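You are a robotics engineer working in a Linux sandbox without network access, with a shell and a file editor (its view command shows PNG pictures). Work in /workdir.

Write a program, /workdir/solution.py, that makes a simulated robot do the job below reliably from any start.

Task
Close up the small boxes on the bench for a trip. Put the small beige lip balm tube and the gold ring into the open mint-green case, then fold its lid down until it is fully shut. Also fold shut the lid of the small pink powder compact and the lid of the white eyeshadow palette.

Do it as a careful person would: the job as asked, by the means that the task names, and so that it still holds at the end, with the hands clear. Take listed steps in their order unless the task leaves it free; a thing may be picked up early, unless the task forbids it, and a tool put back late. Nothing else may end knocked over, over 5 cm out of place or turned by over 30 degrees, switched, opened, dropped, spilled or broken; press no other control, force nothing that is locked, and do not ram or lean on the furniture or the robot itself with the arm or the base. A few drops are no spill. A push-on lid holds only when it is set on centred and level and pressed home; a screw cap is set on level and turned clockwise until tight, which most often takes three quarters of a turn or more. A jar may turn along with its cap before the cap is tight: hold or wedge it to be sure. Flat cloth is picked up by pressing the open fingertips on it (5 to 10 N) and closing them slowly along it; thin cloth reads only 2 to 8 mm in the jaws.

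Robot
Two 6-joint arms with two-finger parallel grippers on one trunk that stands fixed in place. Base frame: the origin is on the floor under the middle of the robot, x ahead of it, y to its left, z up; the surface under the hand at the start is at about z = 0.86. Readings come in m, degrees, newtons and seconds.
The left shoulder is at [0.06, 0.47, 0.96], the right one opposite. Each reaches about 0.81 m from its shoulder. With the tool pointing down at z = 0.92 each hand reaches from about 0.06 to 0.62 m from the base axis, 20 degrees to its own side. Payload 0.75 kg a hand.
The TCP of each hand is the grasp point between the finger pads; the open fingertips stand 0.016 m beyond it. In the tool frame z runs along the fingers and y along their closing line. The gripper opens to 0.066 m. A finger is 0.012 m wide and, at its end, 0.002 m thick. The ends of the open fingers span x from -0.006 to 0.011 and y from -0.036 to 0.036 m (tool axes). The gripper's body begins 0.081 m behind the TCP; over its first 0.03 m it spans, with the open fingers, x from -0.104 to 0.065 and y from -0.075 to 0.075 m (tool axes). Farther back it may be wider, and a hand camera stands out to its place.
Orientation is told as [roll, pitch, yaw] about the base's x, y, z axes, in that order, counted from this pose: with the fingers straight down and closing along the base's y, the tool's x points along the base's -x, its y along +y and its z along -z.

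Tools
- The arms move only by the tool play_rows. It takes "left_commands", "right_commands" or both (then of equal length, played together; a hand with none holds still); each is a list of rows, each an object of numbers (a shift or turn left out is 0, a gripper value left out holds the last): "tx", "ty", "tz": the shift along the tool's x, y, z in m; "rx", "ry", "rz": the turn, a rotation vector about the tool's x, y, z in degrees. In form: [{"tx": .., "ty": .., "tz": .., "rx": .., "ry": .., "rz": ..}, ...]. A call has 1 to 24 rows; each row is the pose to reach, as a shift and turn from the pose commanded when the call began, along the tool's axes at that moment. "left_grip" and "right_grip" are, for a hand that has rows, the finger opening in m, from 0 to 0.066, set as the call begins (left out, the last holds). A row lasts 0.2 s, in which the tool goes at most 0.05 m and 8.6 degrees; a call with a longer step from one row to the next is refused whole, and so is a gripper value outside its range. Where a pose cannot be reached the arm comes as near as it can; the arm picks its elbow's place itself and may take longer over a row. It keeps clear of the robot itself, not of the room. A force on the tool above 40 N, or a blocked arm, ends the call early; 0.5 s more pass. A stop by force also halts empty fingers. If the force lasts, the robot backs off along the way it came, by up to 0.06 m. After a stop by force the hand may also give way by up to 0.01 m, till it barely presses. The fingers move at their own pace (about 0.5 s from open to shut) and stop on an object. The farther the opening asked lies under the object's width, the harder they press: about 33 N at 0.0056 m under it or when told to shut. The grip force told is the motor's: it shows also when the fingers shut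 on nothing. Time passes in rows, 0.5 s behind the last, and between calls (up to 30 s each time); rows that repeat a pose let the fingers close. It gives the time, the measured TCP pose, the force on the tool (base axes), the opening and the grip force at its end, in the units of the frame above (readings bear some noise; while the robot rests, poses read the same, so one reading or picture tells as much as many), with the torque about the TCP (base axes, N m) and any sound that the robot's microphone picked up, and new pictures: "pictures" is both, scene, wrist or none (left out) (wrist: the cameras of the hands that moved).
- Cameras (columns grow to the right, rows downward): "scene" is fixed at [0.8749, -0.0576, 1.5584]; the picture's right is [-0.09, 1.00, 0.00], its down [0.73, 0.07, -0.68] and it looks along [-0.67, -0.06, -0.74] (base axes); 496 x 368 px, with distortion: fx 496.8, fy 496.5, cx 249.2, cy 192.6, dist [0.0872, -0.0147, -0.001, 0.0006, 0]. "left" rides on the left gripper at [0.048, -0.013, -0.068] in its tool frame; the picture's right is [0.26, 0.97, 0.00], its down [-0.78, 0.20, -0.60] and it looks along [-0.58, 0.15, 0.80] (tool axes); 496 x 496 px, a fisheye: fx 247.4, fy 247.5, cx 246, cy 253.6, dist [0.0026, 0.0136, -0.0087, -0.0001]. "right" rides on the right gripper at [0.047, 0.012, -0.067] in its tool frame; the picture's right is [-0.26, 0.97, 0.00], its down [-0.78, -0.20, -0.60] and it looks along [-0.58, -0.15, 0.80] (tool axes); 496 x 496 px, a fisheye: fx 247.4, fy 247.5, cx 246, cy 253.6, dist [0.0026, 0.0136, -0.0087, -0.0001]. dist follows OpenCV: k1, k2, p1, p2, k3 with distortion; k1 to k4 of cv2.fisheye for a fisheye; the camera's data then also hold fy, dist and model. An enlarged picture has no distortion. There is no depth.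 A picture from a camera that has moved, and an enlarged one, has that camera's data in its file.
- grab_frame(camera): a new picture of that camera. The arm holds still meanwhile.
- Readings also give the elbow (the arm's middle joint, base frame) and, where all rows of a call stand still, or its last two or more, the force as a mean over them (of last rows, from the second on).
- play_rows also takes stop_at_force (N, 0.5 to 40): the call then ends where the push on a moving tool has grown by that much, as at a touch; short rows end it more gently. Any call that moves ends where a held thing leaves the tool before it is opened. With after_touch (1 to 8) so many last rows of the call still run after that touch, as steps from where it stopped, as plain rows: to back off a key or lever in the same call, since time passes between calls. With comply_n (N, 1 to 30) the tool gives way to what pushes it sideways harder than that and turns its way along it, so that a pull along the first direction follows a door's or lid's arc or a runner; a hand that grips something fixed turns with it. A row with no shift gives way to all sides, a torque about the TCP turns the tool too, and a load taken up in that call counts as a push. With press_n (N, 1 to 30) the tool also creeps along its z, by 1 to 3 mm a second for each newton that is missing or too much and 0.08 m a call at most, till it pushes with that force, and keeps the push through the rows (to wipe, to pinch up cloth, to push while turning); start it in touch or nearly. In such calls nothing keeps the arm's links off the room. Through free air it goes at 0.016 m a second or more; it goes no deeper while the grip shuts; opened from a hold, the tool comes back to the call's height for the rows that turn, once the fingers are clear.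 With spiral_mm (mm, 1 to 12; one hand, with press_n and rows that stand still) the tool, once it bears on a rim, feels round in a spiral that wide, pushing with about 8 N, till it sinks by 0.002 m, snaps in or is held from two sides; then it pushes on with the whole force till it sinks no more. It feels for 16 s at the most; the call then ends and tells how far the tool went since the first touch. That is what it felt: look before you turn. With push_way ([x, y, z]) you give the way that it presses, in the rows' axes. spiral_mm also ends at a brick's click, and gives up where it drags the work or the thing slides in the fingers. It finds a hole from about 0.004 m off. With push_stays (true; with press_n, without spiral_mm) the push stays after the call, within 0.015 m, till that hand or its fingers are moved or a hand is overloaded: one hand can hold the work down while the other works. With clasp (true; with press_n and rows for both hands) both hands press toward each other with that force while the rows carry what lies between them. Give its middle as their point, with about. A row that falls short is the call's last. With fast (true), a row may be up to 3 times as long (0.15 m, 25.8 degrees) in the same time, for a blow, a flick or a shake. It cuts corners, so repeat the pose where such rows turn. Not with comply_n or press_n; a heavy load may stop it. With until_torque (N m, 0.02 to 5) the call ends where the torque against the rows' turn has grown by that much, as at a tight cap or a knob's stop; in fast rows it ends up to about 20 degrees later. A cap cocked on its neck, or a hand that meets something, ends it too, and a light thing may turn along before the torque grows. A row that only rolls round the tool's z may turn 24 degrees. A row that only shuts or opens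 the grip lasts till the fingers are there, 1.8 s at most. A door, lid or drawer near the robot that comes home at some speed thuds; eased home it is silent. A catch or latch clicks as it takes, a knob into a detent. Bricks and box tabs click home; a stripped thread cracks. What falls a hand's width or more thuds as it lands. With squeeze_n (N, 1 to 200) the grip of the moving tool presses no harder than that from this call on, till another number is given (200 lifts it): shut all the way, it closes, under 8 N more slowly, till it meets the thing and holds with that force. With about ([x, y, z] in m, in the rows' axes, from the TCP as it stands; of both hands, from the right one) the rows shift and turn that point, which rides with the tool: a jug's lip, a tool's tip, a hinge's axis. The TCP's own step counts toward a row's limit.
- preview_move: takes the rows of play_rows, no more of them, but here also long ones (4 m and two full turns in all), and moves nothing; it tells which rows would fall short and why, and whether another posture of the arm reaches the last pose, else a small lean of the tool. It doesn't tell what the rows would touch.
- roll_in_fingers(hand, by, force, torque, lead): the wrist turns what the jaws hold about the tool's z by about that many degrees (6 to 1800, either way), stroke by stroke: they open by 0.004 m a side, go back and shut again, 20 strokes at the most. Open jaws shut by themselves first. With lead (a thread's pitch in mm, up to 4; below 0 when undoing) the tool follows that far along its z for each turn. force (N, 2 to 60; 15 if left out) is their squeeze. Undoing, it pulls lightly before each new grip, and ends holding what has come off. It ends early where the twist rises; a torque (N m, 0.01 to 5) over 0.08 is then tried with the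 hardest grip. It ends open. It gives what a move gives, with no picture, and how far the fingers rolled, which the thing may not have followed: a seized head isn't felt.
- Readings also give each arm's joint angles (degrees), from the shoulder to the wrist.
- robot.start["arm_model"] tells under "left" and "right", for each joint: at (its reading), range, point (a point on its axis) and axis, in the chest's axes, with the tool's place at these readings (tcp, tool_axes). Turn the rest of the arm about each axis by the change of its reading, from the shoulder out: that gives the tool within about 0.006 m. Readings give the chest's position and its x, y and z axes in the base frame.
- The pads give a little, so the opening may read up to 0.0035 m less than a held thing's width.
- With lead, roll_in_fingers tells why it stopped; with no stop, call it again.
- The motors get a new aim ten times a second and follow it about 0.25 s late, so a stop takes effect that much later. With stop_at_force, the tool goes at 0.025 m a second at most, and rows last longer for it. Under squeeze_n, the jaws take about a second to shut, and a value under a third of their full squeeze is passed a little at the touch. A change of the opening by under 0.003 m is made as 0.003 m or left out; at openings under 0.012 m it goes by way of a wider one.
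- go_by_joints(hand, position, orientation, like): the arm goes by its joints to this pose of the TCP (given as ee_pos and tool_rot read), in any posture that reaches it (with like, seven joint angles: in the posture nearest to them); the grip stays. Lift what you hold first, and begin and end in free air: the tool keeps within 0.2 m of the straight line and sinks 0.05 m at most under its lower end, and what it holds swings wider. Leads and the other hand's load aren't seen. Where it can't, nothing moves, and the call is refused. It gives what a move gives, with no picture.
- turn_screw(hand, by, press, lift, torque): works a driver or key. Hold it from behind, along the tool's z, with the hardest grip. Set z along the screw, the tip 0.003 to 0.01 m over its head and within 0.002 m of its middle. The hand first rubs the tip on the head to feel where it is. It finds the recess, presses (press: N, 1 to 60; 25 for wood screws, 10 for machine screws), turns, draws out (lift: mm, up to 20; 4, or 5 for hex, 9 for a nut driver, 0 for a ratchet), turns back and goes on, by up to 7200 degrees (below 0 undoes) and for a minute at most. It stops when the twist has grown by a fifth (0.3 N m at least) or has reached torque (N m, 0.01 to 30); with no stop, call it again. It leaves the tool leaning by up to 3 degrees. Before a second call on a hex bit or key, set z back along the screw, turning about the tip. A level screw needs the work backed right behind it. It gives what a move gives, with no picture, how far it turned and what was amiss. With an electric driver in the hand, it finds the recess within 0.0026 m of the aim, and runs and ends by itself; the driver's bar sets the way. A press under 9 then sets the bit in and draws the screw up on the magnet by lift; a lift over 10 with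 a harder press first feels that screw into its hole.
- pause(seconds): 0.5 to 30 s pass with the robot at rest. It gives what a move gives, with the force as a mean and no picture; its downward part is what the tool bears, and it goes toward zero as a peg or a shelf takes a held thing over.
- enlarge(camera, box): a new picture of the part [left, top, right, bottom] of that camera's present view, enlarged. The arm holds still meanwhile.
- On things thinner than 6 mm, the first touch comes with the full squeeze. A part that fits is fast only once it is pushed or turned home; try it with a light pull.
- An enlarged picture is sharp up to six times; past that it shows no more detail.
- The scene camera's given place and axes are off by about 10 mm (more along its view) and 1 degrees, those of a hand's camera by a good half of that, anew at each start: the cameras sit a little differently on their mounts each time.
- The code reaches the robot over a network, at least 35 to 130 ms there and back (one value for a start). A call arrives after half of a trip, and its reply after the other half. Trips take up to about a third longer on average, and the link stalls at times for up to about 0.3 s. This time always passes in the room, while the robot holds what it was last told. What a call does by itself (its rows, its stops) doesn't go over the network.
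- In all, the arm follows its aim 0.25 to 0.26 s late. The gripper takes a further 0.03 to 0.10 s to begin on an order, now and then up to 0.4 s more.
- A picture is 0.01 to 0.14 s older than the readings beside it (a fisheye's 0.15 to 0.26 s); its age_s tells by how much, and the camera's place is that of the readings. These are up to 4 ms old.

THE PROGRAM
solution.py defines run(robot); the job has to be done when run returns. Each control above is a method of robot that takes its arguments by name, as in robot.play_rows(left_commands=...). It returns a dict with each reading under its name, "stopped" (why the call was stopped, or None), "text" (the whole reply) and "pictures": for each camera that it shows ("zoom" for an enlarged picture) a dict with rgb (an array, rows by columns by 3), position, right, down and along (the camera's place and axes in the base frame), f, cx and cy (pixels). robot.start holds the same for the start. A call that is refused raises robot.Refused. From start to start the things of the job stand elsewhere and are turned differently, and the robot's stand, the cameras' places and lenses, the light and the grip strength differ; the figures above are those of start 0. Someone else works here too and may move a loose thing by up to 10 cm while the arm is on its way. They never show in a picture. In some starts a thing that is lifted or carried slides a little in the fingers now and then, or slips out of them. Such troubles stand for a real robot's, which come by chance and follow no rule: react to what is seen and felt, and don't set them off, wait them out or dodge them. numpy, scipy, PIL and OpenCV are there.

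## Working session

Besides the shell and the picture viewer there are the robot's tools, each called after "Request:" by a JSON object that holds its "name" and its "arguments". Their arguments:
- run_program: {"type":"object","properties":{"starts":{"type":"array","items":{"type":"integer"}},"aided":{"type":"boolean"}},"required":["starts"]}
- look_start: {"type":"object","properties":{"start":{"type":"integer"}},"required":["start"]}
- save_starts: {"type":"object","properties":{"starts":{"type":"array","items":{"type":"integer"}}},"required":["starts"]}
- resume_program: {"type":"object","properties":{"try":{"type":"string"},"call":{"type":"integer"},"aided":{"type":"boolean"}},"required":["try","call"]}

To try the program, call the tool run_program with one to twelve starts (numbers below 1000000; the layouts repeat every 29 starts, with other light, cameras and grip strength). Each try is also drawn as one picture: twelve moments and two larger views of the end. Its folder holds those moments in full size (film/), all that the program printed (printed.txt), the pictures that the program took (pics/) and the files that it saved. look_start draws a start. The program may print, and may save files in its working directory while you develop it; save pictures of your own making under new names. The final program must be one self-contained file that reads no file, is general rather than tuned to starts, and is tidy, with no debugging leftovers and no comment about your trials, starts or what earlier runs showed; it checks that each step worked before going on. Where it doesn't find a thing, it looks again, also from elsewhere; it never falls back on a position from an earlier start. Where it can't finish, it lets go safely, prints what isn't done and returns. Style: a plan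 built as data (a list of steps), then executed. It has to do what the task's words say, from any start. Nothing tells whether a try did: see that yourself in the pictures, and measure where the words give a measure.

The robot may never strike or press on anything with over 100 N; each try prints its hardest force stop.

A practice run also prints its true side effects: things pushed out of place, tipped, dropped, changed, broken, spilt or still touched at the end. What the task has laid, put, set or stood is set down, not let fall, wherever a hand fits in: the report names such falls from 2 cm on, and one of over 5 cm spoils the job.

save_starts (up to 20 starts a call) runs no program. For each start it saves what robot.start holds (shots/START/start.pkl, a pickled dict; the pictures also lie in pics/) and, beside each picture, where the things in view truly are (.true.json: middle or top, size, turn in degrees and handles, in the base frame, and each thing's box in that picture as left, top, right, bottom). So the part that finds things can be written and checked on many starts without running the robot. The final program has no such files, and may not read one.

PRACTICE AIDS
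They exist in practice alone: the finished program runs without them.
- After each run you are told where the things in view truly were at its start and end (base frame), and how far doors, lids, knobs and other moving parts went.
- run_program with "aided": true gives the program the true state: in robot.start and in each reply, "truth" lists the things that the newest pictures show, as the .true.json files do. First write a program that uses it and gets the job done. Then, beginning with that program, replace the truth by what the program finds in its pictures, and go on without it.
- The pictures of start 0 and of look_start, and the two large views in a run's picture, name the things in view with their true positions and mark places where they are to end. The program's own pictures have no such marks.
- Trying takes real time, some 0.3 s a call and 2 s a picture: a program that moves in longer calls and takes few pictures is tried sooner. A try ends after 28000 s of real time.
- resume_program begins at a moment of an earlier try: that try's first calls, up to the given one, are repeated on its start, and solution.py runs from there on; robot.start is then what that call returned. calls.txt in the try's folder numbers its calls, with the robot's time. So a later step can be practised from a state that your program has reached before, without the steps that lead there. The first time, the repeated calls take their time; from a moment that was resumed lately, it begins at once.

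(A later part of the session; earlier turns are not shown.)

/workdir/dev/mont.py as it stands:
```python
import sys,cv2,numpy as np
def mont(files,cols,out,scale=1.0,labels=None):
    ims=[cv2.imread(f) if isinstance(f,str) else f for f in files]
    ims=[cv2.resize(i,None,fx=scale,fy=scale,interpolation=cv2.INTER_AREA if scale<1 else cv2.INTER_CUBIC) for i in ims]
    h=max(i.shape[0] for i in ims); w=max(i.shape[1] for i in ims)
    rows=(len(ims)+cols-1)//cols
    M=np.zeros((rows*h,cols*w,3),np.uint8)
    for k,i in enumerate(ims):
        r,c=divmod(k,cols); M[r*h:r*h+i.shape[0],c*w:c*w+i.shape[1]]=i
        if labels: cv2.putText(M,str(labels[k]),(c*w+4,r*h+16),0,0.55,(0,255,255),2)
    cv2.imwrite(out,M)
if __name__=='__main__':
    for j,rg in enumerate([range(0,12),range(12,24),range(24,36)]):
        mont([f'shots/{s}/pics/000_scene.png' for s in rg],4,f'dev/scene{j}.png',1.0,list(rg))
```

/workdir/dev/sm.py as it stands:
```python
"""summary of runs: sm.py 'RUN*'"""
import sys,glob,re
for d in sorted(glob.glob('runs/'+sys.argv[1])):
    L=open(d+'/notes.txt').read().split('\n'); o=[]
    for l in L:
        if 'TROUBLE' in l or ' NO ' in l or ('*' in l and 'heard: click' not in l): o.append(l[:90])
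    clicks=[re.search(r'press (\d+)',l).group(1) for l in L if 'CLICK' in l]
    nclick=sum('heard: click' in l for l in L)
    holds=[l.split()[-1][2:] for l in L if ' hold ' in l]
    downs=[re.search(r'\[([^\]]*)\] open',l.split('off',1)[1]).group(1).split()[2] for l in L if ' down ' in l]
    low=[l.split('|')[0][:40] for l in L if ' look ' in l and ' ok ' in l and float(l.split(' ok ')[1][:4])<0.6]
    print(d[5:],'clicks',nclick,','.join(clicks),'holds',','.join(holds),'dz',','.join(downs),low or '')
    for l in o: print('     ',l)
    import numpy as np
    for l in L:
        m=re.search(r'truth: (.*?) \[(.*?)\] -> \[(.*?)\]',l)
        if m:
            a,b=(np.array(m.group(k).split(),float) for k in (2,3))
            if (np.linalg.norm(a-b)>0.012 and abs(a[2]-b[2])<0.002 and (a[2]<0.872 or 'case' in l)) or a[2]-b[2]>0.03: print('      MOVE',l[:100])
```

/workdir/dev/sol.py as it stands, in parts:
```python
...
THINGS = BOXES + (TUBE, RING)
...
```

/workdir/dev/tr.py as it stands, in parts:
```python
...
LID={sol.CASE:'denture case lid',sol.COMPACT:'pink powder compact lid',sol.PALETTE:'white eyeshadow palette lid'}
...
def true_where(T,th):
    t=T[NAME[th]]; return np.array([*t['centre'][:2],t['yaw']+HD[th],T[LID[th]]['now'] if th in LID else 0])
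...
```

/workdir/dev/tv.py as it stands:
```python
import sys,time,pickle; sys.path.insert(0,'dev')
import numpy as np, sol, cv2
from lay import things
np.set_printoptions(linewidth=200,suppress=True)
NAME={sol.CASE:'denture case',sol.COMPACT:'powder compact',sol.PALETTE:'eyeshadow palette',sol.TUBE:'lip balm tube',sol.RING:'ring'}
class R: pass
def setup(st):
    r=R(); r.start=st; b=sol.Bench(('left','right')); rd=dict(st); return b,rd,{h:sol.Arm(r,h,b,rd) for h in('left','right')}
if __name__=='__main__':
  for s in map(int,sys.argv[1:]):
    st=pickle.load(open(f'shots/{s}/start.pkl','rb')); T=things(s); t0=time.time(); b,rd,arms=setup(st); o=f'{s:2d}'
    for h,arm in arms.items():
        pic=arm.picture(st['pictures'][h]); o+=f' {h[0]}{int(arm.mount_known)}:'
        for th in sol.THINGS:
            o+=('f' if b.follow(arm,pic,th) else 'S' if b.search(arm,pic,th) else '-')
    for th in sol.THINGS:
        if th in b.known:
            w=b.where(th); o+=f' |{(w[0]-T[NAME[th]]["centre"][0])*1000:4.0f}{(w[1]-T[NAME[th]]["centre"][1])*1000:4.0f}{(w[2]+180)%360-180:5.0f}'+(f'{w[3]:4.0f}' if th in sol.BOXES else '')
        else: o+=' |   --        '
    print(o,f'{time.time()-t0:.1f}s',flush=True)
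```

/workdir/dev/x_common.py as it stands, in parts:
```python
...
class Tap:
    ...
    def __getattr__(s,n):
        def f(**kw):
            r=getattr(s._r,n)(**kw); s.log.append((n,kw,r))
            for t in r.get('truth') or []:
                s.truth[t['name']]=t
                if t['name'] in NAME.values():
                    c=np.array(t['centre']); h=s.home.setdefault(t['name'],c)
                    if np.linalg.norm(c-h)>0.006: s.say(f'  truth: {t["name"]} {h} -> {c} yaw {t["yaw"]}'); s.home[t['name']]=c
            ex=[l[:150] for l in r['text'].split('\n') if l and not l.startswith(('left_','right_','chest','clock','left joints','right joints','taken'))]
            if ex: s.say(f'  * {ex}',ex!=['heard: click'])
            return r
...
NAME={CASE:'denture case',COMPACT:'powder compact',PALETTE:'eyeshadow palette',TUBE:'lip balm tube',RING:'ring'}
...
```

Request:
{"name": "run_program", "arguments": {"starts": [43,41,58,51,100,101,102,103], "aided": false}}

```text
start 43: the program ran to its end; ended at 320 s after 209 calls; force stops 0; side effects: none; picture: runs/021_start43/film.png
truly, at the start (base frame, m): lip balm tube middle [0.35, -0.132, 0.87], turned -90.0 degrees; denture case middle [0.45, -0.05, 0.88], turned -90.0 degrees; ring middle [0.358, 0.03, 0.863], turned -90.0 degrees; denture case lid middle [0.498, -0.05, 0.938], turned to 100.0 degrees (shut 0.0, open 105.0); pink powder compact lid middle [0.489, -0.25, 0.901], turned to 100.0 degrees (shut 0.0, open 115.0); white eyeshadow palette lid middle [0.494, 0.15, 0.905], turned to 100.0 degrees (shut 0.0, open 115.0); eyeshadow palette middle [0.45, 0.15, 0.865], turned -90.0 degrees; powder compact middle [0.45, -0.25, 0.865], turned -90.0 degrees; straightening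 brush switch middle [0.594, 0.18, 0.89], slid to 0.0 (shut 0.0, open 0.012); straightening brush middle [0.599, 0.125, 0.877], turned -84.0 degrees; gel brush middle [0.575, -0.295, 0.865], turned -86.0 degrees; measuring jug middle [0.618, -0.12, 0.925], turned -120.0 degrees
truly, at the end (base frame, m): denture case middle [0.448, -0.047, 0.88], turned -89.0 degrees; denture case lid middle [0.447, -0.047, 0.904], turned to -0.0 degrees (shut 0.0, open 105.0); pink powder compact lid middle [0.436, -0.25, 0.873], turned to -0.0 degrees (shut 0.0, open 115.0); white eyeshadow palette lid middle [0.436, 0.148, 0.873], turned to -0.0 degrees (shut 0.0, open 115.0); powder compact middle [0.437, -0.25, 0.865], turned -89.0 degrees; curling wand middle [0.595, 0.485, 0.877], turned 93.0 degrees; eyeshadow palette middle [0.437, 0.148, 0.865], turned -91.0 degrees; nail tip stand middle [0.6, -0.47, 0.873], turned -90.0 degrees; gel brush middle [0.575, -0.295, 0.865], turned -86.0 degrees; buffing bit middle [0.603, -0.555, 0.871], turned to 0.0 degrees (shut 0.0, open 360.0); straightening brush switch middle [0.594, 0.18, 0.89], slid to 0.0 (shut 0.0, open 0.012); nail buffer middle [0.589, -0.635, 0.872], turned 80.0 degrees
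truly, parts that move: denture case lid turns from 0 (shut) to 105 (open) degrees: 100 at the start, -0 to 100.1 on the way, -0 at the end; pink powder compact lid turns from 0 (shut) to 115 (open) degrees: 100 at the start, -0 to 100 on the way, -0 at the end; white eyeshadow palette lid turns from 0 (shut) to 115 (open) degrees: 100 at the start, -0 to 100 on the way, -0 at the end; straightening brush switch slides from 0 (shut) to 12 (open) mm: 0 at the start, 0 to 0 on the way, 0 at the end; curling wand switch slides from 0 (shut) to 12 (open) mm: -0 at the start, -0 to -0 on the way, -0 at the end; ultrasonic start button slides from 0 (shut) to 3 (open) mm: -0 at the start, -0 to -0 on the way, -0 at the end; buffing bit turns from 0 (shut) to 360 (open) degrees: 0 at the start, 0 to 0 on the way, 0 at the end; nail buffer switch slides from 0 (shut) to 12 (open) mm: 0 at the start, 0 to 0 on the way, 0 at the end
All done.

start 41: the program ran to its end; ended at 381 s after 246 calls; force stops 0; side effects: none; picture: runs/021_start41/film.png
truly, at the start (base frame, m): lip balm tube middle [0.3, -0.032, 0.87], turned -90.0 degrees; denture case middle [0.4, 0.05, 0.88], turned -90.0 degrees; ring middle [0.308, 0.13, 0.863], turned -90.0 degrees; denture case lid middle [0.448, 0.05, 0.938], turned to 100.0 degrees (shut 0.0, open 105.0); pink powder compact lid middle [0.439, -0.15, 0.901], turned to 100.0 degrees (shut 0.0, open 115.0); white eyeshadow palette lid middle [0.444, 0.25, 0.905], turned to 100.0 degrees (shut 0.0, open 115.0); eyeshadow palette middle [0.4, 0.25, 0.865], turned -90.0 degrees; powder compact middle [0.4, -0.15, 0.865], turned -90.0 degrees; straightening brush middle [0.55, 0.225, 0.877], turned -84.0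 degrees; measuring jug middle [0.568, -0.021, 0.925], turned -120.0 degrees; gel brush middle [0.525, -0.195, 0.865], turned -86.0 degrees; honey wax tin middle [0.621, -0.194, 0.89], turned -110.0 degrees; pendant middle [0.655, 0.16, 0.864], turned 82.0 degrees; heated roller middle [0.65, 0.32, 0.891], turned -90.0 degrees; heated roller middle [0.67, 0.27, 0.891], turned -90.0 degrees; nail tip stand middle [0.55, -0.37, 0.873], turned -90.0 degrees
truly, at the end (base frame, m): denture case middle [0.401, 0.051, 0.88], turned -91.0 degrees; denture case lid middle [0.4, 0.051, 0.904], turned to -0.0 degrees (shut 0.0, open 105.0); pink powder compact lid middle [0.397, -0.15, 0.873], turned to -0.0 degrees (shut 0.0, open 115.0); white eyeshadow palette lid middle [0.396, 0.249, 0.873], turned to -0.0 degrees (shut 0.0, open 115.0); eyeshadow palette middle [0.397, 0.249, 0.865], turned -90.0 degrees; buffing bit middle [0.553, -0.455, 0.871], turned to 0.0 degrees (shut 0.0, open 360.0); straightening brush switch middle [0.544, 0.28, 0.89], slid to 0.0 (shut 0.0, open 0.012); nail tip stand middle [0.55, -0.37, 0.873], turned -90.0 degrees; nail buffer middle [0.539, -0.535, 0.872], turned 80.0 degrees; curling wand middle [0.545, 0.585, 0.877], turned 93.0 degrees; powder compact middle [0.398, -0.15, 0.865], turned -88.0 degrees; straightening brush middle [0.55, 0.225, 0.877], turned -84.0 degrees; gel brush middle [0.525, -0.195, 0.865], turned -86.0 degrees; nail polish cap middle [0.63, -0.56, 0.919], turned -74.0 degrees; nail polish cap middle [0.66, -0.51, 0.919], turned -91.0 degrees; heated roller middle [0.65, 0.32, 0.891], turned -90.0 degrees
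truly, parts that move: denture case lid turns from 0 (shut) to 105 (open) degrees: 100 at the start, -0 to 100.1 on the way, -0 at the end; pink powder compact lid turns from 0 (shut) to 115 (open) degrees: 100 at the start, -0 to 100 on the way, -0 at the end; white eyeshadow palette lid turns from 0 (shut) to 115 (open) degrees: 100 at the start, -0 to 100 on the way, -0 at the end; wax warmer dial turns from 0 (shut) to 140 (open) degrees: 0 at the start, 0 to 0 on the way, 0 at the end; buffing bit turns from 0 (shut) to 360 (open) degrees: 0 at the start, 0 to 0 on the way, 0 at the end; straightening brush switch slides from 0 (shut) to 12 (open) mm: 0 at the start, 0 to 0 on the way, 0 at the end; nail buffer switch slides from 0 (shut) to 12 (open) mm: 0 at the start, 0 to 0 on the way, 0 at the end; ultrasonic cleaner lid turns from 0 (shut) to 100 (open) degrees: -0 at the start, -0 to -0 on the way, -0 at the end
put the lip balm tube into the case: the mint-green case is not where it was
All done.

start 58: the program ran to its end; ended at 317 s after 208 calls; force stops 1, the hardest at 40 N; side effects: none; picture: runs/021_start58/film.png
truly, at the start (base frame, m): lip balm tube middle [0.4, -0.182, 0.87], turned -90.0 degrees; denture case middle [0.5, -0.1, 0.88], turned -90.0 degrees; ring middle [0.408, -0.02, 0.863], turned -90.0 degrees; denture case lid middle [0.548, -0.1, 0.938], turned to 100.0 degrees (shut 0.0, open 105.0); pink powder compact lid middle [0.539, -0.3, 0.901], turned to 100.0 degrees (shut 0.0, open 115.0); white eyeshadow palette lid middle [0.544, 0.1, 0.905], turned to 100.0 degrees (shut 0.0, open 115.0); powder compact middle [0.5, -0.3, 0.865], turned -90.0 degrees; eyeshadow palette middle [0.5,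 0.1, 0.865], turned -90.0 degrees; measuring jug middle [0.668, -0.17, 0.925], turned -120.0 degrees; gel brush middle [0.625, -0.345, 0.865], turned -86.0 degrees; straightening brush switch middle [0.644, 0.13, 0.89], slid to 0.0 (shut 0.0, open 0.012); straightening brush middle [0.649, 0.075, 0.877], turned -84.0 degrees; honey wax tin middle [0.721, -0.344, 0.89], turned -110.0 degrees
truly, at the end (base frame, m): denture case middle [0.478, -0.1, 0.88], turned -90.0 degrees; denture case lid middle [0.477, -0.1, 0.904], turned to -0.0 degrees (shut 0.0, open 105.0); pink powder compact lid middle [0.498, -0.298, 0.873], turned to -0.0 degrees (shut 0.0, open 115.0); white eyeshadow palette lid middle [0.505, 0.107, 0.873], turned to -0.0 degrees (shut 0.0, open 115.0); powder compact middle [0.499, -0.298, 0.865], turned -87.0 degrees; curling wand middle [0.645, 0.435, 0.877], turned 93.0 degrees; gel brush middle [0.625, -0.345, 0.865], turned -86.0 degrees
truly, parts that move: denture case lid turns from 0 (shut) to 105 (open) degrees: 100 at the start, -0 to 100.9 on the way, -0 at the end; pink powder compact lid turns from 0 (shut) to 115 (open) degrees: 100 at the start, -0 to 100 on the way, -0 at the end; white eyeshadow palette lid turns from 0 (shut) to 115 (open) degrees: 100 at the start, -0 to 100 on the way, -0 at the end; straightening brush switch slides from 0 (shut) to 12 (open) mm: 0 at the start, 0 to 0 on the way, 0 at the end; wax warmer dial turns from 0 (shut) to 140 (open) degrees: 0 at the start, 0 to 0 on the way, 0 at the end; ultrasonic cleaner lid turns from 0 (shut) to 100 (open) degrees: -0 at the start, -0 to -0 on the way, -0 at the end; ultrasonic start button slides from 0 (shut) to 3 (open) mm: -0 at the start, -0 to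 -0 on the way, -0 at the end; curling wand switch slides from 0 (shut) to 12 (open) mm: -0 at the start, -0 to -0 on the way, -0 at the end
shut the case: the mint-green case is not where it was
[201]   * ['heard: click', 'stops so far: 1, the hardest at 40 N', 'stopped in row 8 (left hand): the force on the tool passed its limit at 40 N (the readings are from after the stop); the commanded pose is now the mea']
shut the eyeshadow palette: stopped in row 8 (left hand): the force on the tool passed its limit at 40 N (the readings are from after the stop); the commanded pose is now the measured one
[202]   * ['stops so far: 1, the hardest at 40 N']
[203]   * ['stops so far: 1, the hardest at 40 N']
[204]   * ['stops so far: 1, the hardest at 40 N']
[205]   * ['stops so far: 1, the hardest at 40 N']
[207]   * ['stops so far: 1, the hardest at 40 N']
[208]   * ['stops so far: 1, the hardest at 40 N']
All done.

start 51: the program ran to its end; ended at 339 s after 217 calls; force stops 0; side effects: none; picture: runs/021_start51/film.png
truly, at the start (base frame, m): lip balm tube middle [0.4, -0.132, 0.87], turned -90.0 degrees; denture case middle [0.5, -0.05, 0.88], turned -90.0 degrees; ring middle [0.408, 0.03, 0.863], turned -90.0 degrees; denture case lid middle [0.548, -0.05, 0.938], turned to 100.0 degrees (shut 0.0, open 105.0); pink powder compact lid middle [0.539, -0.25, 0.901], turned to 100.0 degrees (shut 0.0, open 115.0); white eyeshadow palette lid middle [0.544, 0.15, 0.905], turned to 100.0 degrees (shut 0.0, open 115.0); eyeshadow palette middle [0.5, 0.15, 0.865], turned -90.0 degrees; powder compact middle [0.5, -0.25, 0.865], turned -90.0 degrees; straightening brush middle [0.649, 0.125, 0.877], turned -84.0 degrees
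truly, at the end (base frame, m): lip balm tube middle [0.502, -0.035, 0.874], turned -171.0 degrees; denture case middle [0.498, -0.059, 0.88], turned -89.0 degrees; ring middle [0.499, -0.073, 0.867], turned -133.0 degrees; denture case lid middle [0.547, -0.058, 0.938], turned to 100.1 degrees (shut 0.0, open 105.0); pink powder compact lid middle [0.47, -0.251, 0.873], turned to -0.0 degrees (shut 0.0, open 115.0); white eyeshadow palette lid middle [0.497, 0.148, 0.873], turned to -0.0 degrees (shut 0.0, open 115.0); powder compact middle [0.471, -0.25, 0.865], turned -87.0 degrees; eyeshadow palette middle [0.498, 0.148, 0.865], turned -89.0 degrees; curling wand middle [0.645, 0.485, 0.877], turned 93.0 degrees
truly, parts that move: denture case lid turns from 0 (shut) to 105 (open) degrees: 100 at the start, 100 to 100.1 on the way, 100.1 at the end; pink powder compact lid turns from 0 (shut) to 115 (open) degrees: 100 at the start, -0 to 100 on the way, -0 at the end; white eyeshadow palette lid turns from 0 (shut) to 115 (open) degrees: 100 at the start, -0 to 100 on the way, -0 at the end; curling wand switch slides from 0 (shut) to 12 (open) mm: -0 at the start, -0 to -0 on the way, -0 at the end; ultrasonic start button slides from 0 (shut) to 3 (open) mm: -0 at the start, -0 to -0 on the way, -0 at the end; straightening brush switch slides from 0 (shut) to 12 (open) mm: 0 at the start, 0 to 0 on the way, 0 at the end; wax warmer dial turns from 0 (shut) to 140 (open) degrees: 0 at the start, 0 to 0 on the way, 0 at the end; buffing bit turns from 0 (shut) to 360 (open) degrees: 0 at the start, 0 to 0 on the way, 0 at the end
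shut the case: no hand can get there
shut the case: no hand can get there
shut the case: no hand can get there
shut the case: no hand can get there
shut the case: no hand can get there
shut the case: no hand can get there
shut the case: no hand can get there
shut the powder compact: the pink powder compact is not where it was
Not done: shut the case

start 100: the program ran to its end; ended at 333 s after 206 calls; force stops 0; side effects: none; picture: runs/021_start100/film.png
truly, at the start (base frame, m): lip balm tube middle [0.25, -0.132, 0.87], turned -90.0 degrees; denture case middle [0.35, -0.05, 0.88], turned -90.0 degrees; ring middle [0.258, 0.03, 0.863], turned -90.0 degrees; denture case lid middle [0.398, -0.05, 0.938], turned to 100.0 degrees (shut 0.0, open 105.0); pink powder compact lid middle [0.389, -0.25, 0.901], turned to 100.0 degrees (shut 0.0, open 115.0); white eyeshadow palette lid middle [0.394, 0.15, 0.905], turned to 100.0 degrees (shut 0.0, open 115.0); eyeshadow palette middle [0.35, 0.15, 0.865], turned -90.0 degrees; powder compact middle [0.35, -0.25, 0.865], turned -90.0 degrees; straightening brush middle [0.499, 0.125, 0.877], turned -84.0 degrees; measuring jug middle [0.518, -0.12, 0.925], turned -120.0 degrees; gel brush middle [0.475, -0.295, 0.865], turned -86.0 degrees; honey wax tin middle [0.571, -0.294, 0.89], turned -110.0 degrees; pendant middle [0.605, 0.06, 0.864], turned 82.0 degrees; heated roller middle [0.6, 0.22, 0.891], turned -90.0 degrees; heated roller middle [0.62, 0.17, 0.891], turned -90.0 degrees; nail tip stand middle [0.5, -0.47, 0.873], turned -90.0 degrees
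truly, at the end (base frame, m): denture case middle [0.349, -0.052, 0.88], turned -89.0 degrees; denture case lid middle [0.348, -0.052, 0.904], turned to -0.0 degrees (shut 0.0, open 105.0); pink powder compact lid middle [0.348, -0.251, 0.873], turned to -0.0 degrees (shut 0.0, open 115.0); white eyeshadow palette lid middle [0.344, 0.152, 0.873], turned to -0.0 degrees (shut 0.0, open 115.0); powder compact middle [0.349, -0.251, 0.865], turned -89.0 degrees; curling wand middle [0.495, 0.485, 0.877], turned 93.0 degrees; nail tip stand middle [0.5, -0.47, 0.873], turned -90.0 degrees; gel brush middle [0.475, -0.295, 0.865], turned -86.0 degrees; buffing bit middle [0.503, -0.555, 0.871], turned to 0.0 degrees (shut 0.0, open 360.0); eyeshadow palette middle [0.345, 0.152, 0.865], turned -89.0 degrees; nail buffer middle [0.489, -0.635, 0.872], turned 80.0 degrees; straightening brush switch middle [0.494, 0.18, 0.89], slid to 0.0 (shut 0.0, open 0.012); nail tip stand middle [0.59, -0.46, 0.873], turned -86.0 degrees; honey wax tin middle [0.571, -0.294, 0.89], turned -110.0 degrees; nail polish cap middle [0.61, -0.61, 0.919], turned -91.0 degrees; nail gel pot middle [0.63, -0.375, 0.871], turned -90.0 degrees
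truly, parts that move: denture case lid turns from 0 (shut) to 105 (open) degrees: 100 at the start, -0 to 100.1 on the way, -0 at the end; pink powder compact lid turns from 0 (shut) to 115 (open) degrees: 100 at the start, -0 to 100 on the way, -0 at the end; white eyeshadow palette lid turns from 0 (shut) to 115 (open) degrees: 100 at the start, -0 to 100 on the way, -0 at the end; wax warmer dial turns from 0 (shut) to 140 (open) degrees: 0 at the start, 0 to 0 on the way, 0 at the end; straightening brush switch slides from 0 (shut) to 12 (open) mm: 0 at the start, 0 to 0 on the way, 0 at the end; ultrasonic start button slides from 0 (shut) to 3 (open) mm: -0 at the start, -0 to -0 on the way, -0 at the end; buffing bit turns from 0 (shut) to 360 (open) degrees: 0 at the start, 0 to 0 on the way, 0 at the end; nail buffer switch slides from 0 (shut) to 12 (open) mm: 0 at the start, 0 to 0 on the way, 0 at the end
All done.

start 101: the program ran to its end; ended at 334 s after 205 calls; force stops 0; side effects: none; picture: runs/021_start101/film.png
truly, at the start (base frame, m): lip balm tube middle [0.35, -0.132, 0.87], turned -90.0 degrees; denture case middle [0.45, -0.05, 0.88], turned -90.0 degrees; ring middle [0.358, 0.03, 0.863], turned -90.0 degrees; denture case lid middle [0.498, -0.05, 0.938], turned to 100.0 degrees (shut 0.0, open 105.0); pink powder compact lid middle [0.489, -0.25, 0.901], turned to 100.0 degrees (shut 0.0, open 115.0); white eyeshadow palette lid middle [0.494, 0.15, 0.905], turned to 100.0 degrees (shut 0.0, open 115.0); eyeshadow palette middle [0.45, 0.15, 0.865], turned -90.0 degrees; powder compact middle [0.45, -0.25, 0.865], turned -90.0 degrees; measuring jug middle [0.618, -0.121, 0.925], turned -120.0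 degrees; straightening brush switch middle [0.594, 0.18, 0.89], slid to 0.0 (shut 0.0, open 0.012); straightening brush middle [0.6, 0.125, 0.877], turned -84.0 degrees; gel brush middle [0.575, -0.295, 0.865], turned -86.0 degrees; honey wax tin middle [0.671, -0.294, 0.89], turned -110.0 degrees
truly, at the end (base frame, m): denture case middle [0.458, -0.051, 0.88], turned -89.0 degrees; denture case lid middle [0.457, -0.051, 0.904], turned to -0.0 degrees (shut 0.0, open 105.0); pink powder compact lid middle [0.449, -0.252, 0.873], turned to -0.0 degrees (shut 0.0, open 115.0); white eyeshadow palette lid middle [0.451, 0.15, 0.873], turned to -0.0 degrees (shut 0.0, open 115.0); powder compact middle [0.45, -0.252, 0.865], turned -90.0 degrees; curling wand middle [0.595, 0.485, 0.877], turned 93.0 degrees; eyeshadow palette middle [0.452, 0.15, 0.865], turned -90.0 degrees; gel brush middle [0.575, -0.295, 0.865], turned -86.0 degrees; nail tip stand middle [0.6, -0.47, 0.873], turned -90.0 degrees; buffing bit middle [0.603, -0.555, 0.871], turned to 0.0 degrees (shut 0.0, open 360.0); straightening brush switch middle [0.594, 0.18, 0.89], slid to 0.0 (shut 0.0, open 0.012); nail buffer middle [0.589, -0.635, 0.872], turned 80.0 degrees
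truly, parts that move: denture case lid turns from 0 (shut) to 105 (open) degrees: 100 at the start, -0 to 100.1 on the way, -0 at the end; pink powder compact lid turns from 0 (shut) to 115 (open) degrees: 100 at the start, -0 to 100 on the way, -0 at the end; white eyeshadow palette lid turns from 0 (shut) to 115 (open) degrees: 100 at the start, -0 to 100 on the way, -0 at the end; straightening brush switch slides from 0 (shut) to 12 (open) mm: 0 at the start, 0 to 0 on the way, 0 at the end; buffing bit turns from 0 (shut) to 360 (open) degrees: 0 at the start, 0 to 0 on the way, 0 at the end; nail buffer switch slides from 0 (shut) to 12 (open) mm: 0 at the start, 0 to 0 on the way, 0 at the end; ultrasonic cleaner lid turns from 0 (shut) to 100 (open) degrees: -0 at the start, -0 to -0 on the way, -0 at the end; ultrasonic start button slides from 0 (shut) to 3 (open) mm: -0 at the start, -0 to -0 on the way, -0 at the end
All done.

start 102: the program ran to its end; ended at 307 s after 212 calls; force stops 0; side effects: none; picture: runs/021_start102/film.png
truly, at the start (base frame, m): lip balm tube middle [0.3, -0.132, 0.87], turned -90.0 degrees; denture case middle [0.4, -0.05, 0.88], turned -90.0 degrees; ring middle [0.308, 0.03, 0.863], turned -90.0 degrees; denture case lid middle [0.448, -0.05, 0.938], turned to 100.0 degrees (shut 0.0, open 105.0); pink powder compact lid middle [0.439, -0.25, 0.901], turned to 100.0 degrees (shut 0.0, open 115.0); white eyeshadow palette lid middle [0.444, 0.15, 0.905], turned to 100.0 degrees (shut 0.0, open 115.0); powder compact middle [0.4, -0.25, 0.865], turned -90.0 degrees; eyeshadow palette middle [0.4, 0.15, 0.865], turned -90.0 degrees; gel brush middle [0.525, -0.295, 0.865], turned -86.0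 degrees; measuring jug middle [0.568, -0.12, 0.925], turned -120.0 degrees; straightening brush middle [0.549, 0.125, 0.877], turned -84.0 degrees; honey wax tin middle [0.621, -0.294, 0.89], turned -110.0 degrees; nail tip stand middle [0.55, -0.47, 0.873], turned -90.0 degrees; nail gel pot middle [0.68, -0.375, 0.871], turned -90.0 degrees; nail tip stand middle [0.64, -0.46, 0.873], turned -86.0 degrees; buffing bit middle [0.553, -0.555, 0.871], turned to 0.0 degrees (shut 0.0, open 360.0)
truly, at the end (base frame, m): denture case middle [0.4, -0.051, 0.88], turned -89.0 degrees; denture case lid middle [0.399, -0.051, 0.904], turned to -0.0 degrees (shut 0.0, open 105.0); pink powder compact lid middle [0.387, -0.254, 0.873], turned to -0.0 degrees (shut 0.0, open 115.0); white eyeshadow palette lid middle [0.39, 0.151, 0.873], turned to -0.0 degrees (shut 0.0, open 115.0); powder compact middle [0.388, -0.254, 0.865], turned -89.0 degrees; curling wand middle [0.545, 0.485, 0.877], turned 93.0 degrees; nail tip stand middle [0.55, -0.47, 0.873], turned -90.0 degrees; gel brush middle [0.525, -0.295, 0.865], turned -86.0 degrees; eyeshadow palette middle [0.391, 0.151, 0.865], turned -89.0 degrees; buffing bit middle [0.553, -0.555, 0.871], turned to 0.0 degrees (shut 0.0, open 360.0); nail buffer middle [0.539, -0.635, 0.872], turned 80.0 degrees; straightening brush switch middle [0.544, 0.18, 0.89], slid to 0.0 (shut 0.0, open 0.012); nail tip stand middle [0.64, -0.46, 0.873], turned -86.0 degrees; honey wax tin middle [0.621, -0.294, 0.89], turned -110.0 degrees
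truly, parts that move: denture case lid turns from 0 (shut) to 105 (open) degrees: 100 at the start, -0 to 100.1 on the way, -0 at the end; pink powder compact lid turns from 0 (shut) to 115 (open) degrees: 100 at the start, -0 to 100.5 on the way, -0 at the end; white eyeshadow palette lid turns from 0 (shut) to 115 (open) degrees: 100 at the start, -0 to 100 on the way, -0 at the end; buffing bit turns from 0 (shut) to 360 (open) degrees: 0 at the start, 0 to 0 on the way, 0 at the end; nail buffer switch slides from 0 (shut) to 12 (open) mm: 0 at the start, 0 to 0 on the way, 0 at the end; curling wand switch slides from 0 (shut) to 12 (open) mm: -0 at the start, -0 to -0 on the way, -0 at the end; straightening brush switch slides from 0 (shut) to 12 (open) mm: 0 at the start, 0 to 0 on the way, 0 at the end; ultrasonic cleaner lid turns from 0 (shut) to 100 (open) degrees: -0 at the start, -0 to -0 on the way, -0 at the end
All done.

start 103: the program ran to its end; ended at 312 s after 206 calls; force stops 0; side effects: none; picture: runs/021_start103/film.png
truly, at the start (base frame, m): lip balm tube middle [0.3, 0.018, 0.87], turned -90.0 degrees; denture case middle [0.4, 0.1, 0.88], turned -90.0 degrees; ring middle [0.308, 0.18, 0.863], turned -90.0 degrees; denture case lid middle [0.448, 0.1, 0.938], turned to 100.0 degrees (shut 0.0, open 105.0); pink powder compact lid middle [0.439, -0.1, 0.901], turned to 100.0 degrees (shut 0.0, open 115.0); white eyeshadow palette lid middle [0.444, 0.3, 0.905], turned to 100.0 degrees (shut 0.0, open 115.0); eyeshadow palette middle [0.4, 0.3, 0.865], turned -90.0 degrees; powder compact middle [0.4, -0.1, 0.865], turned -90.0 degrees; straightening brush middle [0.55, 0.275, 0.877], turned -84.0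 degrees; measuring jug middle [0.568, 0.029, 0.925], turned -120.0 degrees; gel brush middle [0.525, -0.145, 0.865], turned -86.0 degrees; heated roller middle [0.65, 0.37, 0.891], turned -90.0 degrees; pendant middle [0.655, 0.21, 0.864], turned 82.0 degrees; heated roller middle [0.67, 0.32, 0.891], turned -90.0 degrees; honey wax tin middle [0.621, -0.144, 0.89], turned -110.0 degrees; curling wand switch middle [0.548, 0.583, 0.896], slid to -0.0 (shut 0.0, open 0.012)
truly, at the end (base frame, m): denture case middle [0.401, 0.1, 0.88], turned -90.0 degrees; denture case lid middle [0.4, 0.101, 0.904], turned to -0.0 degrees (shut 0.0, open 105.0); pink powder compact lid middle [0.397, -0.102, 0.873], turned to -0.0 degrees (shut 0.0, open 115.0); white eyeshadow palette lid middle [0.395, 0.3, 0.873], turned to -0.0 degrees (shut 0.0, open 115.0); eyeshadow palette middle [0.396, 0.3, 0.865], turned -89.0 degrees; straightening brush switch middle [0.544, 0.33, 0.89], slid to 0.0 (shut 0.0, open 0.012); nail buffer middle [0.539, -0.485, 0.872], turned 80.0 degrees; buffing bit middle [0.553, -0.405, 0.871], turned to 0.0 degrees (shut 0.0, open 360.0); nail tip stand middle [0.55, -0.32, 0.873], turned -90.0 degrees; straightening brush middle [0.55, 0.275, 0.877], turned -84.0 degrees; curling wand middle [0.545, 0.635, 0.877], turned 93.0 degrees; nail polish cap middle [0.63, -0.51, 0.919], turned -74.0 degrees; powder compact middle [0.398, -0.102, 0.865], turned -89.0 degrees; nail polish bottle middle [0.63, -0.51, 0.883], turned -74.0 degrees; nail polish cap middle [0.66, -0.46, 0.919], turned -91.0 degrees; heated roller middle [0.65, 0.37, 0.891], turned -90.0 degrees
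truly, parts that move: denture case lid turns from 0 (shut) to 105 (open) degrees: 100 at the start, -0 to 100.1 on the way, -0 at the end; pink powder compact lid turns from 0 (shut) to 115 (open) degrees: 100 at the start, -0 to 100 on the way, -0 at the end; white eyeshadow palette lid turns from 0 (shut) to 115 (open) degrees: 100 at the start, -0 to 100 on the way, -0 at the end; curling wand switch slides from 0 (shut) to 12 (open) mm: -0 at the start, -0 to -0 on the way, -0 at the end; straightening brush switch slides from 0 (shut) to 12 (open) mm: 0 at the start, 0 to 0 on the way, 0 at the end; nail buffer switch slides from 0 (shut) to 12 (open) mm: 0 at the start, 0 to 0 on the way, 0 at the end; buffing bit turns from 0 (shut) to 360 (open) degrees: 0 at the start, 0 to 0 on the way, 0 at the end; ultrasonic start button slides from 0 (shut) to 3 (open) mm: -0 at the start, -0 to -0 on the way, -0 at the end
All done.
```

```bash
cd /workdir
sed -i "s/not l.startswith(('left_','right_'/not l.startswith(('stops so far','left_','right_'/" dev/x_common.py
python3 dev/sm.py '021*' | grep -v 'stops so far'; sed -n '/contents.*ring/,$p' runs/021_start51/notes.txt | cut -c1-110 | awk '!(/look r dent/ && c++>2)' | head -50; echo; sed -n '/contents.*ring/,$p' runs/021_start58/notes.txt | cut -c1-110 | grep -v 'stops so' | head -60
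```

```text
021_start100 clicks 3 8,12,16 holds 022,022,022,0217 dz -1.1,-0.7,-0.7,0.1,-0.6,-1.1,-1.7 
021_start101 clicks 3 12,16,8 holds 0218,0218,0218,0216 dz -1.4,-0.2,0.5,0.6,0.3,-0.1,-2. 
021_start102 clicks 3 22,12,12 holds 0217,0217,022,022 dz -0.4,-0.5,1.7,-0.2,-1.3,-1.5,-1.7 
021_start103 clicks 3 12,8,8 holds 0221,0219,0219,0218 dz -0.4,0.2,1.5,0.2,-1.2,-1.3,-1.9 
021_start41 clicks 3 12,16,8 holds 0221,0218,0218,0218,0218,0218,0218 dz -2.5,-1.8,-1.5,-0.6,0.1,-0.4,-2.9,-0.9,-3. 
      [4] look r dent NO 0.90F 8s h0.3 |powd 401 -150 h-1 lid 99.1/None |lip  305 -31 h-91
      [36] look l dent NO 0.90F 3s h2.2 |dent 391 50 h-1 lid 98.7/None
      [36] TROUBLE the mint-green case is not where it was
021_start43 clicks 3 16,19,12 holds 0221,0221,0219,0219 dz 0.9,-0.5,1.9,-0.1,-0.7,-2.,-2.9 
021_start51 clicks 2 12,16 holds 0219,0219,0219,0219 dz 2.,0.2,3.9,1.4,5.,-4.1 
      [85] TROUBLE no hand can get there
      [89] TROUBLE no hand can get there
      [93] TROUBLE no hand can get there
      [98] TROUBLE no hand can get there
      [103] TROUBLE no hand can get there
      [107] TROUBLE no hand can get there
      [112] TROUBLE no hand can get there
      [147] TROUBLE the pink powder compact is not where it was
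021_start58 clicks 3 8,19,19 holds 0219,0219,023,023 dz -0.9,0.,1.2,0.3,4.6,-0.2,-1.9 
      [101] TROUBLE the mint-green case is not where it was
      [201] TROUBLE stopped in row 8 (left hand): the force on the tool passed its limit at 40 N
[81]   contents {'lip balm tube': 17, 'ring': -18}
[85] look r dent ok 0.85 0s h0.4 |dent 507 -43 h2 lid 99.1/None
[85] TROUBLE no hand can get there
[89] look r dent ok 0.86 0s h0.1 |dent 507 -43 h2 lid 99.1/None
[89] TROUBLE no hand can get there
[93] look r dent ok 0.80 3s h-0.2 |dent 507 -43 h2 lid 99.2/None
[93] TROUBLE no hand can get there
[98] look l dent ok 0.92 0s h-2.1 |dent 510 -45 h2 lid 99.5/None
[98] TROUBLE no hand can get there
[103] TROUBLE no hand can get there
[107] TROUBLE no hand can get there
[112] look l dent ok 0.88 0s h-2.5 |dent 510 -46 h2 lid 99.6/None
[112] TROUBLE no hand can get there
[121] look r powd ok 0.89 0s h-2.3 |powd 516 -237 h1 lid 99.8/None
[121]   tilt: r (90, 30) cost 2.9 awk 2.2
[125] look r powd ok 0.77 0s h-2.6 |powd 514 -239 h1 lid 99.6/None
[133]   reach_over: r (0, 10) cost 0.2 awk 0.2
[138] look r powd ok 0.88 0s h-2.7 |powd 500 -241 h3 lid 57.4/None
[147] look r powd ok 0.83F 3s h-2.4 |powd 478 -244 h3 lid 4.0/None
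[147] TROUBLE the pink powder compact is not where it was
[152] look r powd ok 0.83 3s h-2.4 |powd 478 -244 h3 lid 4.0/None
[152]   reach_over: r (-15, 10) cost 0.3 awk 0.3
[156] look r powd ok 0.82 0s h-2.7 |powd 478 -243 h3 lid 3.4/None
[160]   down r off [-0.8  0.6  5. ] open 0.0
[161]   press 8 F [0.4, -0.1, 11.9] 
[162]   * ['heard: click']
[162]   press 12 F [4.3, 2.5, 15.8] CLICK
[167] look r powd ok 0.93 0s h-2.7 |powd 480 -245 h3 lid -1.2/None
[172] look l eyes ok 0.91 0s h-2.8 |eyes 506 162 h1 lid 99.3/None
[172]   tilt: l (-90, 30) cost 3.2 awk 2.2
[177] look l eyes ok 0.83 0s h-4.0 |eyes 508 161 h1 lid 99.4/None
[188]   reach_over: l (0, 17) cost 0.5 awk 0.5
[193] look l eyes ok 0.86 0s h-4.5 |eyes 501 162 h2 lid 56.6/None
[203] look l eyes ok 0.88F 3s h-4.5 |eyes 497 165 h2 lid 4.4/None
[208]   down l off [ 1.5 -0.2 -4.1] open 0.0
[209]   press 8 F [1.1, -0.4, 13.1] 
[210]   press 12 F [-0.5, -0.7, 15.2] 
[211]   * ['heard: click']
[211]   press 16 F [3.7, -3.4, 21.3] CLICK
[216] look l eyes ok 0.99 0s h-4.4 |eyes 505 159 h2 lid -0.4/None

[86]   contents {'lip balm tube': 16, 'ring': -16}
[90] look r dent ok 0.90 0s h3.9 |dent 511 -112 h1 lid 99.7/None
[90]   reach_over: r (30, 31) cost 5.5 awk 2.1
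[94] look r dent ok 0.92 0s h4.2 |dent 512 -112 h1 lid 99.6/None
[101] look r dent ok 0.79F 3s h4.5 |dent 489 -111 h-0 lid 1.9/None
[101] TROUBLE the mint-green case is not where it was
[106] look r dent ok 0.80 0s h4.3 |dent 490 -112 h-0 lid 1.9/None
[106]   reach_over: r (0, 10) cost 0.3 awk 0.2
[110] look r dent ok 0.88 0s h4.3 |dent 490 -111 h-0 lid 4.5/None
[116]   down r off [0.3 0.1 4.6] open 0.0
[117]   * ['heard: click']
[117]   press 8 F [2.9, 2.5, 10.9] CLICK
[122] look r dent ok 0.88 0s h4.5 |dent 492 -112 h-0 lid -0.3/None
[126] look r powd ok 0.88 0s h3.8 |powd 513 -311 h-0 lid 99.2/None
[126]   tilt: r (90, 20) cost 1.3 awk 1.0
[129] look r powd ok 0.76 0s h3.0 |powd 511 -310 h-1 lid 99.1/None
[137]   reach_over: r (0, 10) cost 0.2 awk 0.2
[141] look r powd ok 0.79 0s h2.8 |powd 506 -310 h2 lid 54.6/None
[149] look r powd ok 0.83 0s h2.8 |powd 503 -310 h2 lid 4.9/None
[154]   down r off [ 0.5  1.2 -0.2] open 0.0
[155]   press 8 F [1.0, 2.1, 13.3] 
[156]   press 12 F [3.4, 0.3, 16.4] 
[157]   press 16 F [3.7, 1.3, 20.5] 
[158]   * ['heard: click']
[158]   press 19 F [3.0, 0.9, 22.9] CLICK
[163] look r powd ok 0.89 0s h3.0 |powd 511 -307 h2 lid -1.6/None
[168] look l eyes ok 0.84 0s h2.4 |eyes 499 99 h1 lid 99.5/None
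[168]   tilt: l (-90, 40) cost 4.8 awk 4.0
[172] look l eyes ok 0.83 0s h1.1 |eyes 505 97 h1 lid 99.6/None
[180]   reach_over: l (-15, 24) cost 1.1 awk 1.1
[185] look l eyes ok 0.91 0s h0.2 |eyes 499 100 h1 lid 57.0/None
[192] look l eyes ok 0.78 0s h-0.0 |eyes 496 103 h1 lid 3.3/None
[197]   down l off [ 0.4 -1.8 -1.9] open 0.0
[198]   press 8 F [2.6, -2.5, 14.1] 
[199]   press 12 F [3.7, -4.6, 16.9] 
[200]   press 16 F [3.2, -4.8, 20.2] 
[201]   press 19 F [2.1, -2.9, 1.4] CLICK
[201] TROUBLE stopped in row 8 (left hand): the force on the tool passed its limit at 40 N (the readings are f
[206] look l eyes ok 0.91 0s h-0.1 |eyes 505 107 h0 lid -2.9/None
```

```bash
cd /workdir && python3 dev/rl.py '021_start41:36' | head -4; cat > dev/lidlog.py <<'EOF'
"""per call: true box x,y and lid angle while its lid moves: lidlog.py RUN boxno"""
import sys,glob; sys.path.insert(0,'dev')
from tr import *
th=sol.THINGS[int(sys.argv[1])]
for run in sys.argv[2:]:
    log=pickle.load(open(sorted(glob.glob('runs/'+run))[-1]+'/log.pkl','rb')); T={}; last=None; o=[]
    for k,(n,kw,r) in enumerate(log):
        for t in r.get('truth') or []: T[t['name']]=t
        if NAME[th] in T and LID[th] in T:
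            w=true_where(T,th)
            if last is None: home=w
            elif abs(w[3]-last[3])>1 or np.linalg.norm(w[:2]-last[:2])>0.0015: o.append(f'[{k}] {w[3]:.0f}°/{(w[0]-home[0])*1000:.0f}'+(f' m{r["miss"][1][[0,2]].round().astype(int).tolist()}' if 'miss' in r else ''))
            last=w
    print(run,'  '.join(o))
EOF
python3 dev/lidlog.py 1 '020_start14' 020_start12 019_start1 020_start17 020_start13 019_start9; python3 dev/lidlog.py 2 019_start8 020_start19;  python3 dev/lidlog.py 0 018_start0 020_start17
```

```text
021_start41:36 36 mint-green case False
       False 0.81 [133, 8] [145, 30] [228, 233] 2.0 [-0.0, 0.001, 0.405, 4.792]
     F False 0.14 [0, 5] [0, 37] [122, 116] 0.1 [0.083, -0.006, -0.588, 0.261]
     F False 0.9 [0, 26] [0, 29] [66, 164] 0.6 [0.104, -0.033, 179.253, 1.273]
020_start14 [134] 86°/-2 m[0, -2]  [135] 65°/-4 m[0, 1]  [136] 66°/-6  [143] 56°/-22 m[0, -4]  [144] 34°/-24 m[0, 1]  [145] 8°/-24 m[1, 4]  [150] 6°/-24  [151] 3°/-24  [153] 3°/-22  [155] -0°/-21
020_start12 [148] 84°/-3 m[-1, -1]  [149] 64°/-5 m[0, 1]  [159] 47°/-13 m[1, -4]  [160] 25°/-13 m[-1, 0]  [161] 4°/-13 m[1, 3]  [170] -0°/-12  [171] -0°/-14 m[-3, -10]
019_start1 [131] 85°/-2 m[1, 0]  [132] 65°/-7 m[1, 1]  [133] 66°/-10  [141] 46°/-16 m[0, -1]  [142] 22°/-17 m[0, 0]  [143] 2°/-18 m[1, 4]  [144] 4°/-18 m[-1, -3]  [153] -0°/-15  [154] -0°/-17 m[-2, -6]
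020_start17 [133] 85°/0 m[0, 2]  [134] 64°/-4 m[-1, 1]  [143] 46°/-7 m[1, -2]  [144] 25°/-7 m[1, 0]  [145] 3°/-8 m[-1, 1]  [146] 4°/-10 m[-1, -3]  [154] -0°/-8  [155] -0°/-10 m[-2, -8]
020_start13 [135] 83°/-1 m[1, -1]  [136] 62°/-3 m[0, 1]  [144] 43°/-3 m[1, -1]  [145] 24°/-4 m[1, 2]  [146] 3°/-4 m[1, 2]  [156] -0°/-1
019_start9 [140] 79°/-1 m[0, 0]  [141] 60°/-2 m[0, 2]  [149] 39°/-2 m[2, -3]  [150] 22°/-2 m[-1, 2]  [151] 4°/-2 m[1, 2]  [160] -0°/-1
019_start8 [176] 84°/-3 m[0, -1]  [177] 64°/-7 m[0, 1]  [187] 44°/-8 m[2, -4]  [188] 26°/-8 m[-1, 2]  [189] 4°/-8 m[0, 0]  [197] -0°/-7
020_start19 [199] 84°/-1 m[1, 1]  [200] 62°/-7 m[-1, 0]  [210] 43°/-7 m[1, 0]  [211] 24°/-7 m[1, 4]  [212] 2°/-7 m[1, 3]  [213] 3°/-9 m[-4, -8]  [222] -0°/-5  [223] -0°/-9 m[-4, -10]
018_start0 [37] 100°/1  [72] 100°/2  [74] 100°/2  [92] 97°/3  [93] 79°/4 m[-2, 2]  [94] 60°/4 m[0, 2]  [95] 61°/2  [104] 38°/2 m[-1, -6]  [105] 21°/2 m[0, -1]  [106] 3°/2 m[0, 4]  [120] 2°/4  [125] -0°/8  [126] -0°/0 m[-4, -29]
020_start17 [34] 100°/1  [35] 100°/-2 m[-3, -15]  [72] 100°/-1  [73] 100°/-3 m[-2, -8]  [89] 98°/-4  [90] 78°/-3 m[1, 0]  [91] 59°/-7 m[-1, 1]  [101] 33°/-7 m[-1, -3]  [102] 15°/-7 m[0, -2]  [103] 2°/-6 m[3, 5]  [114] -0°/-3  [115] -0°/-6 m[-3, -17]
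```

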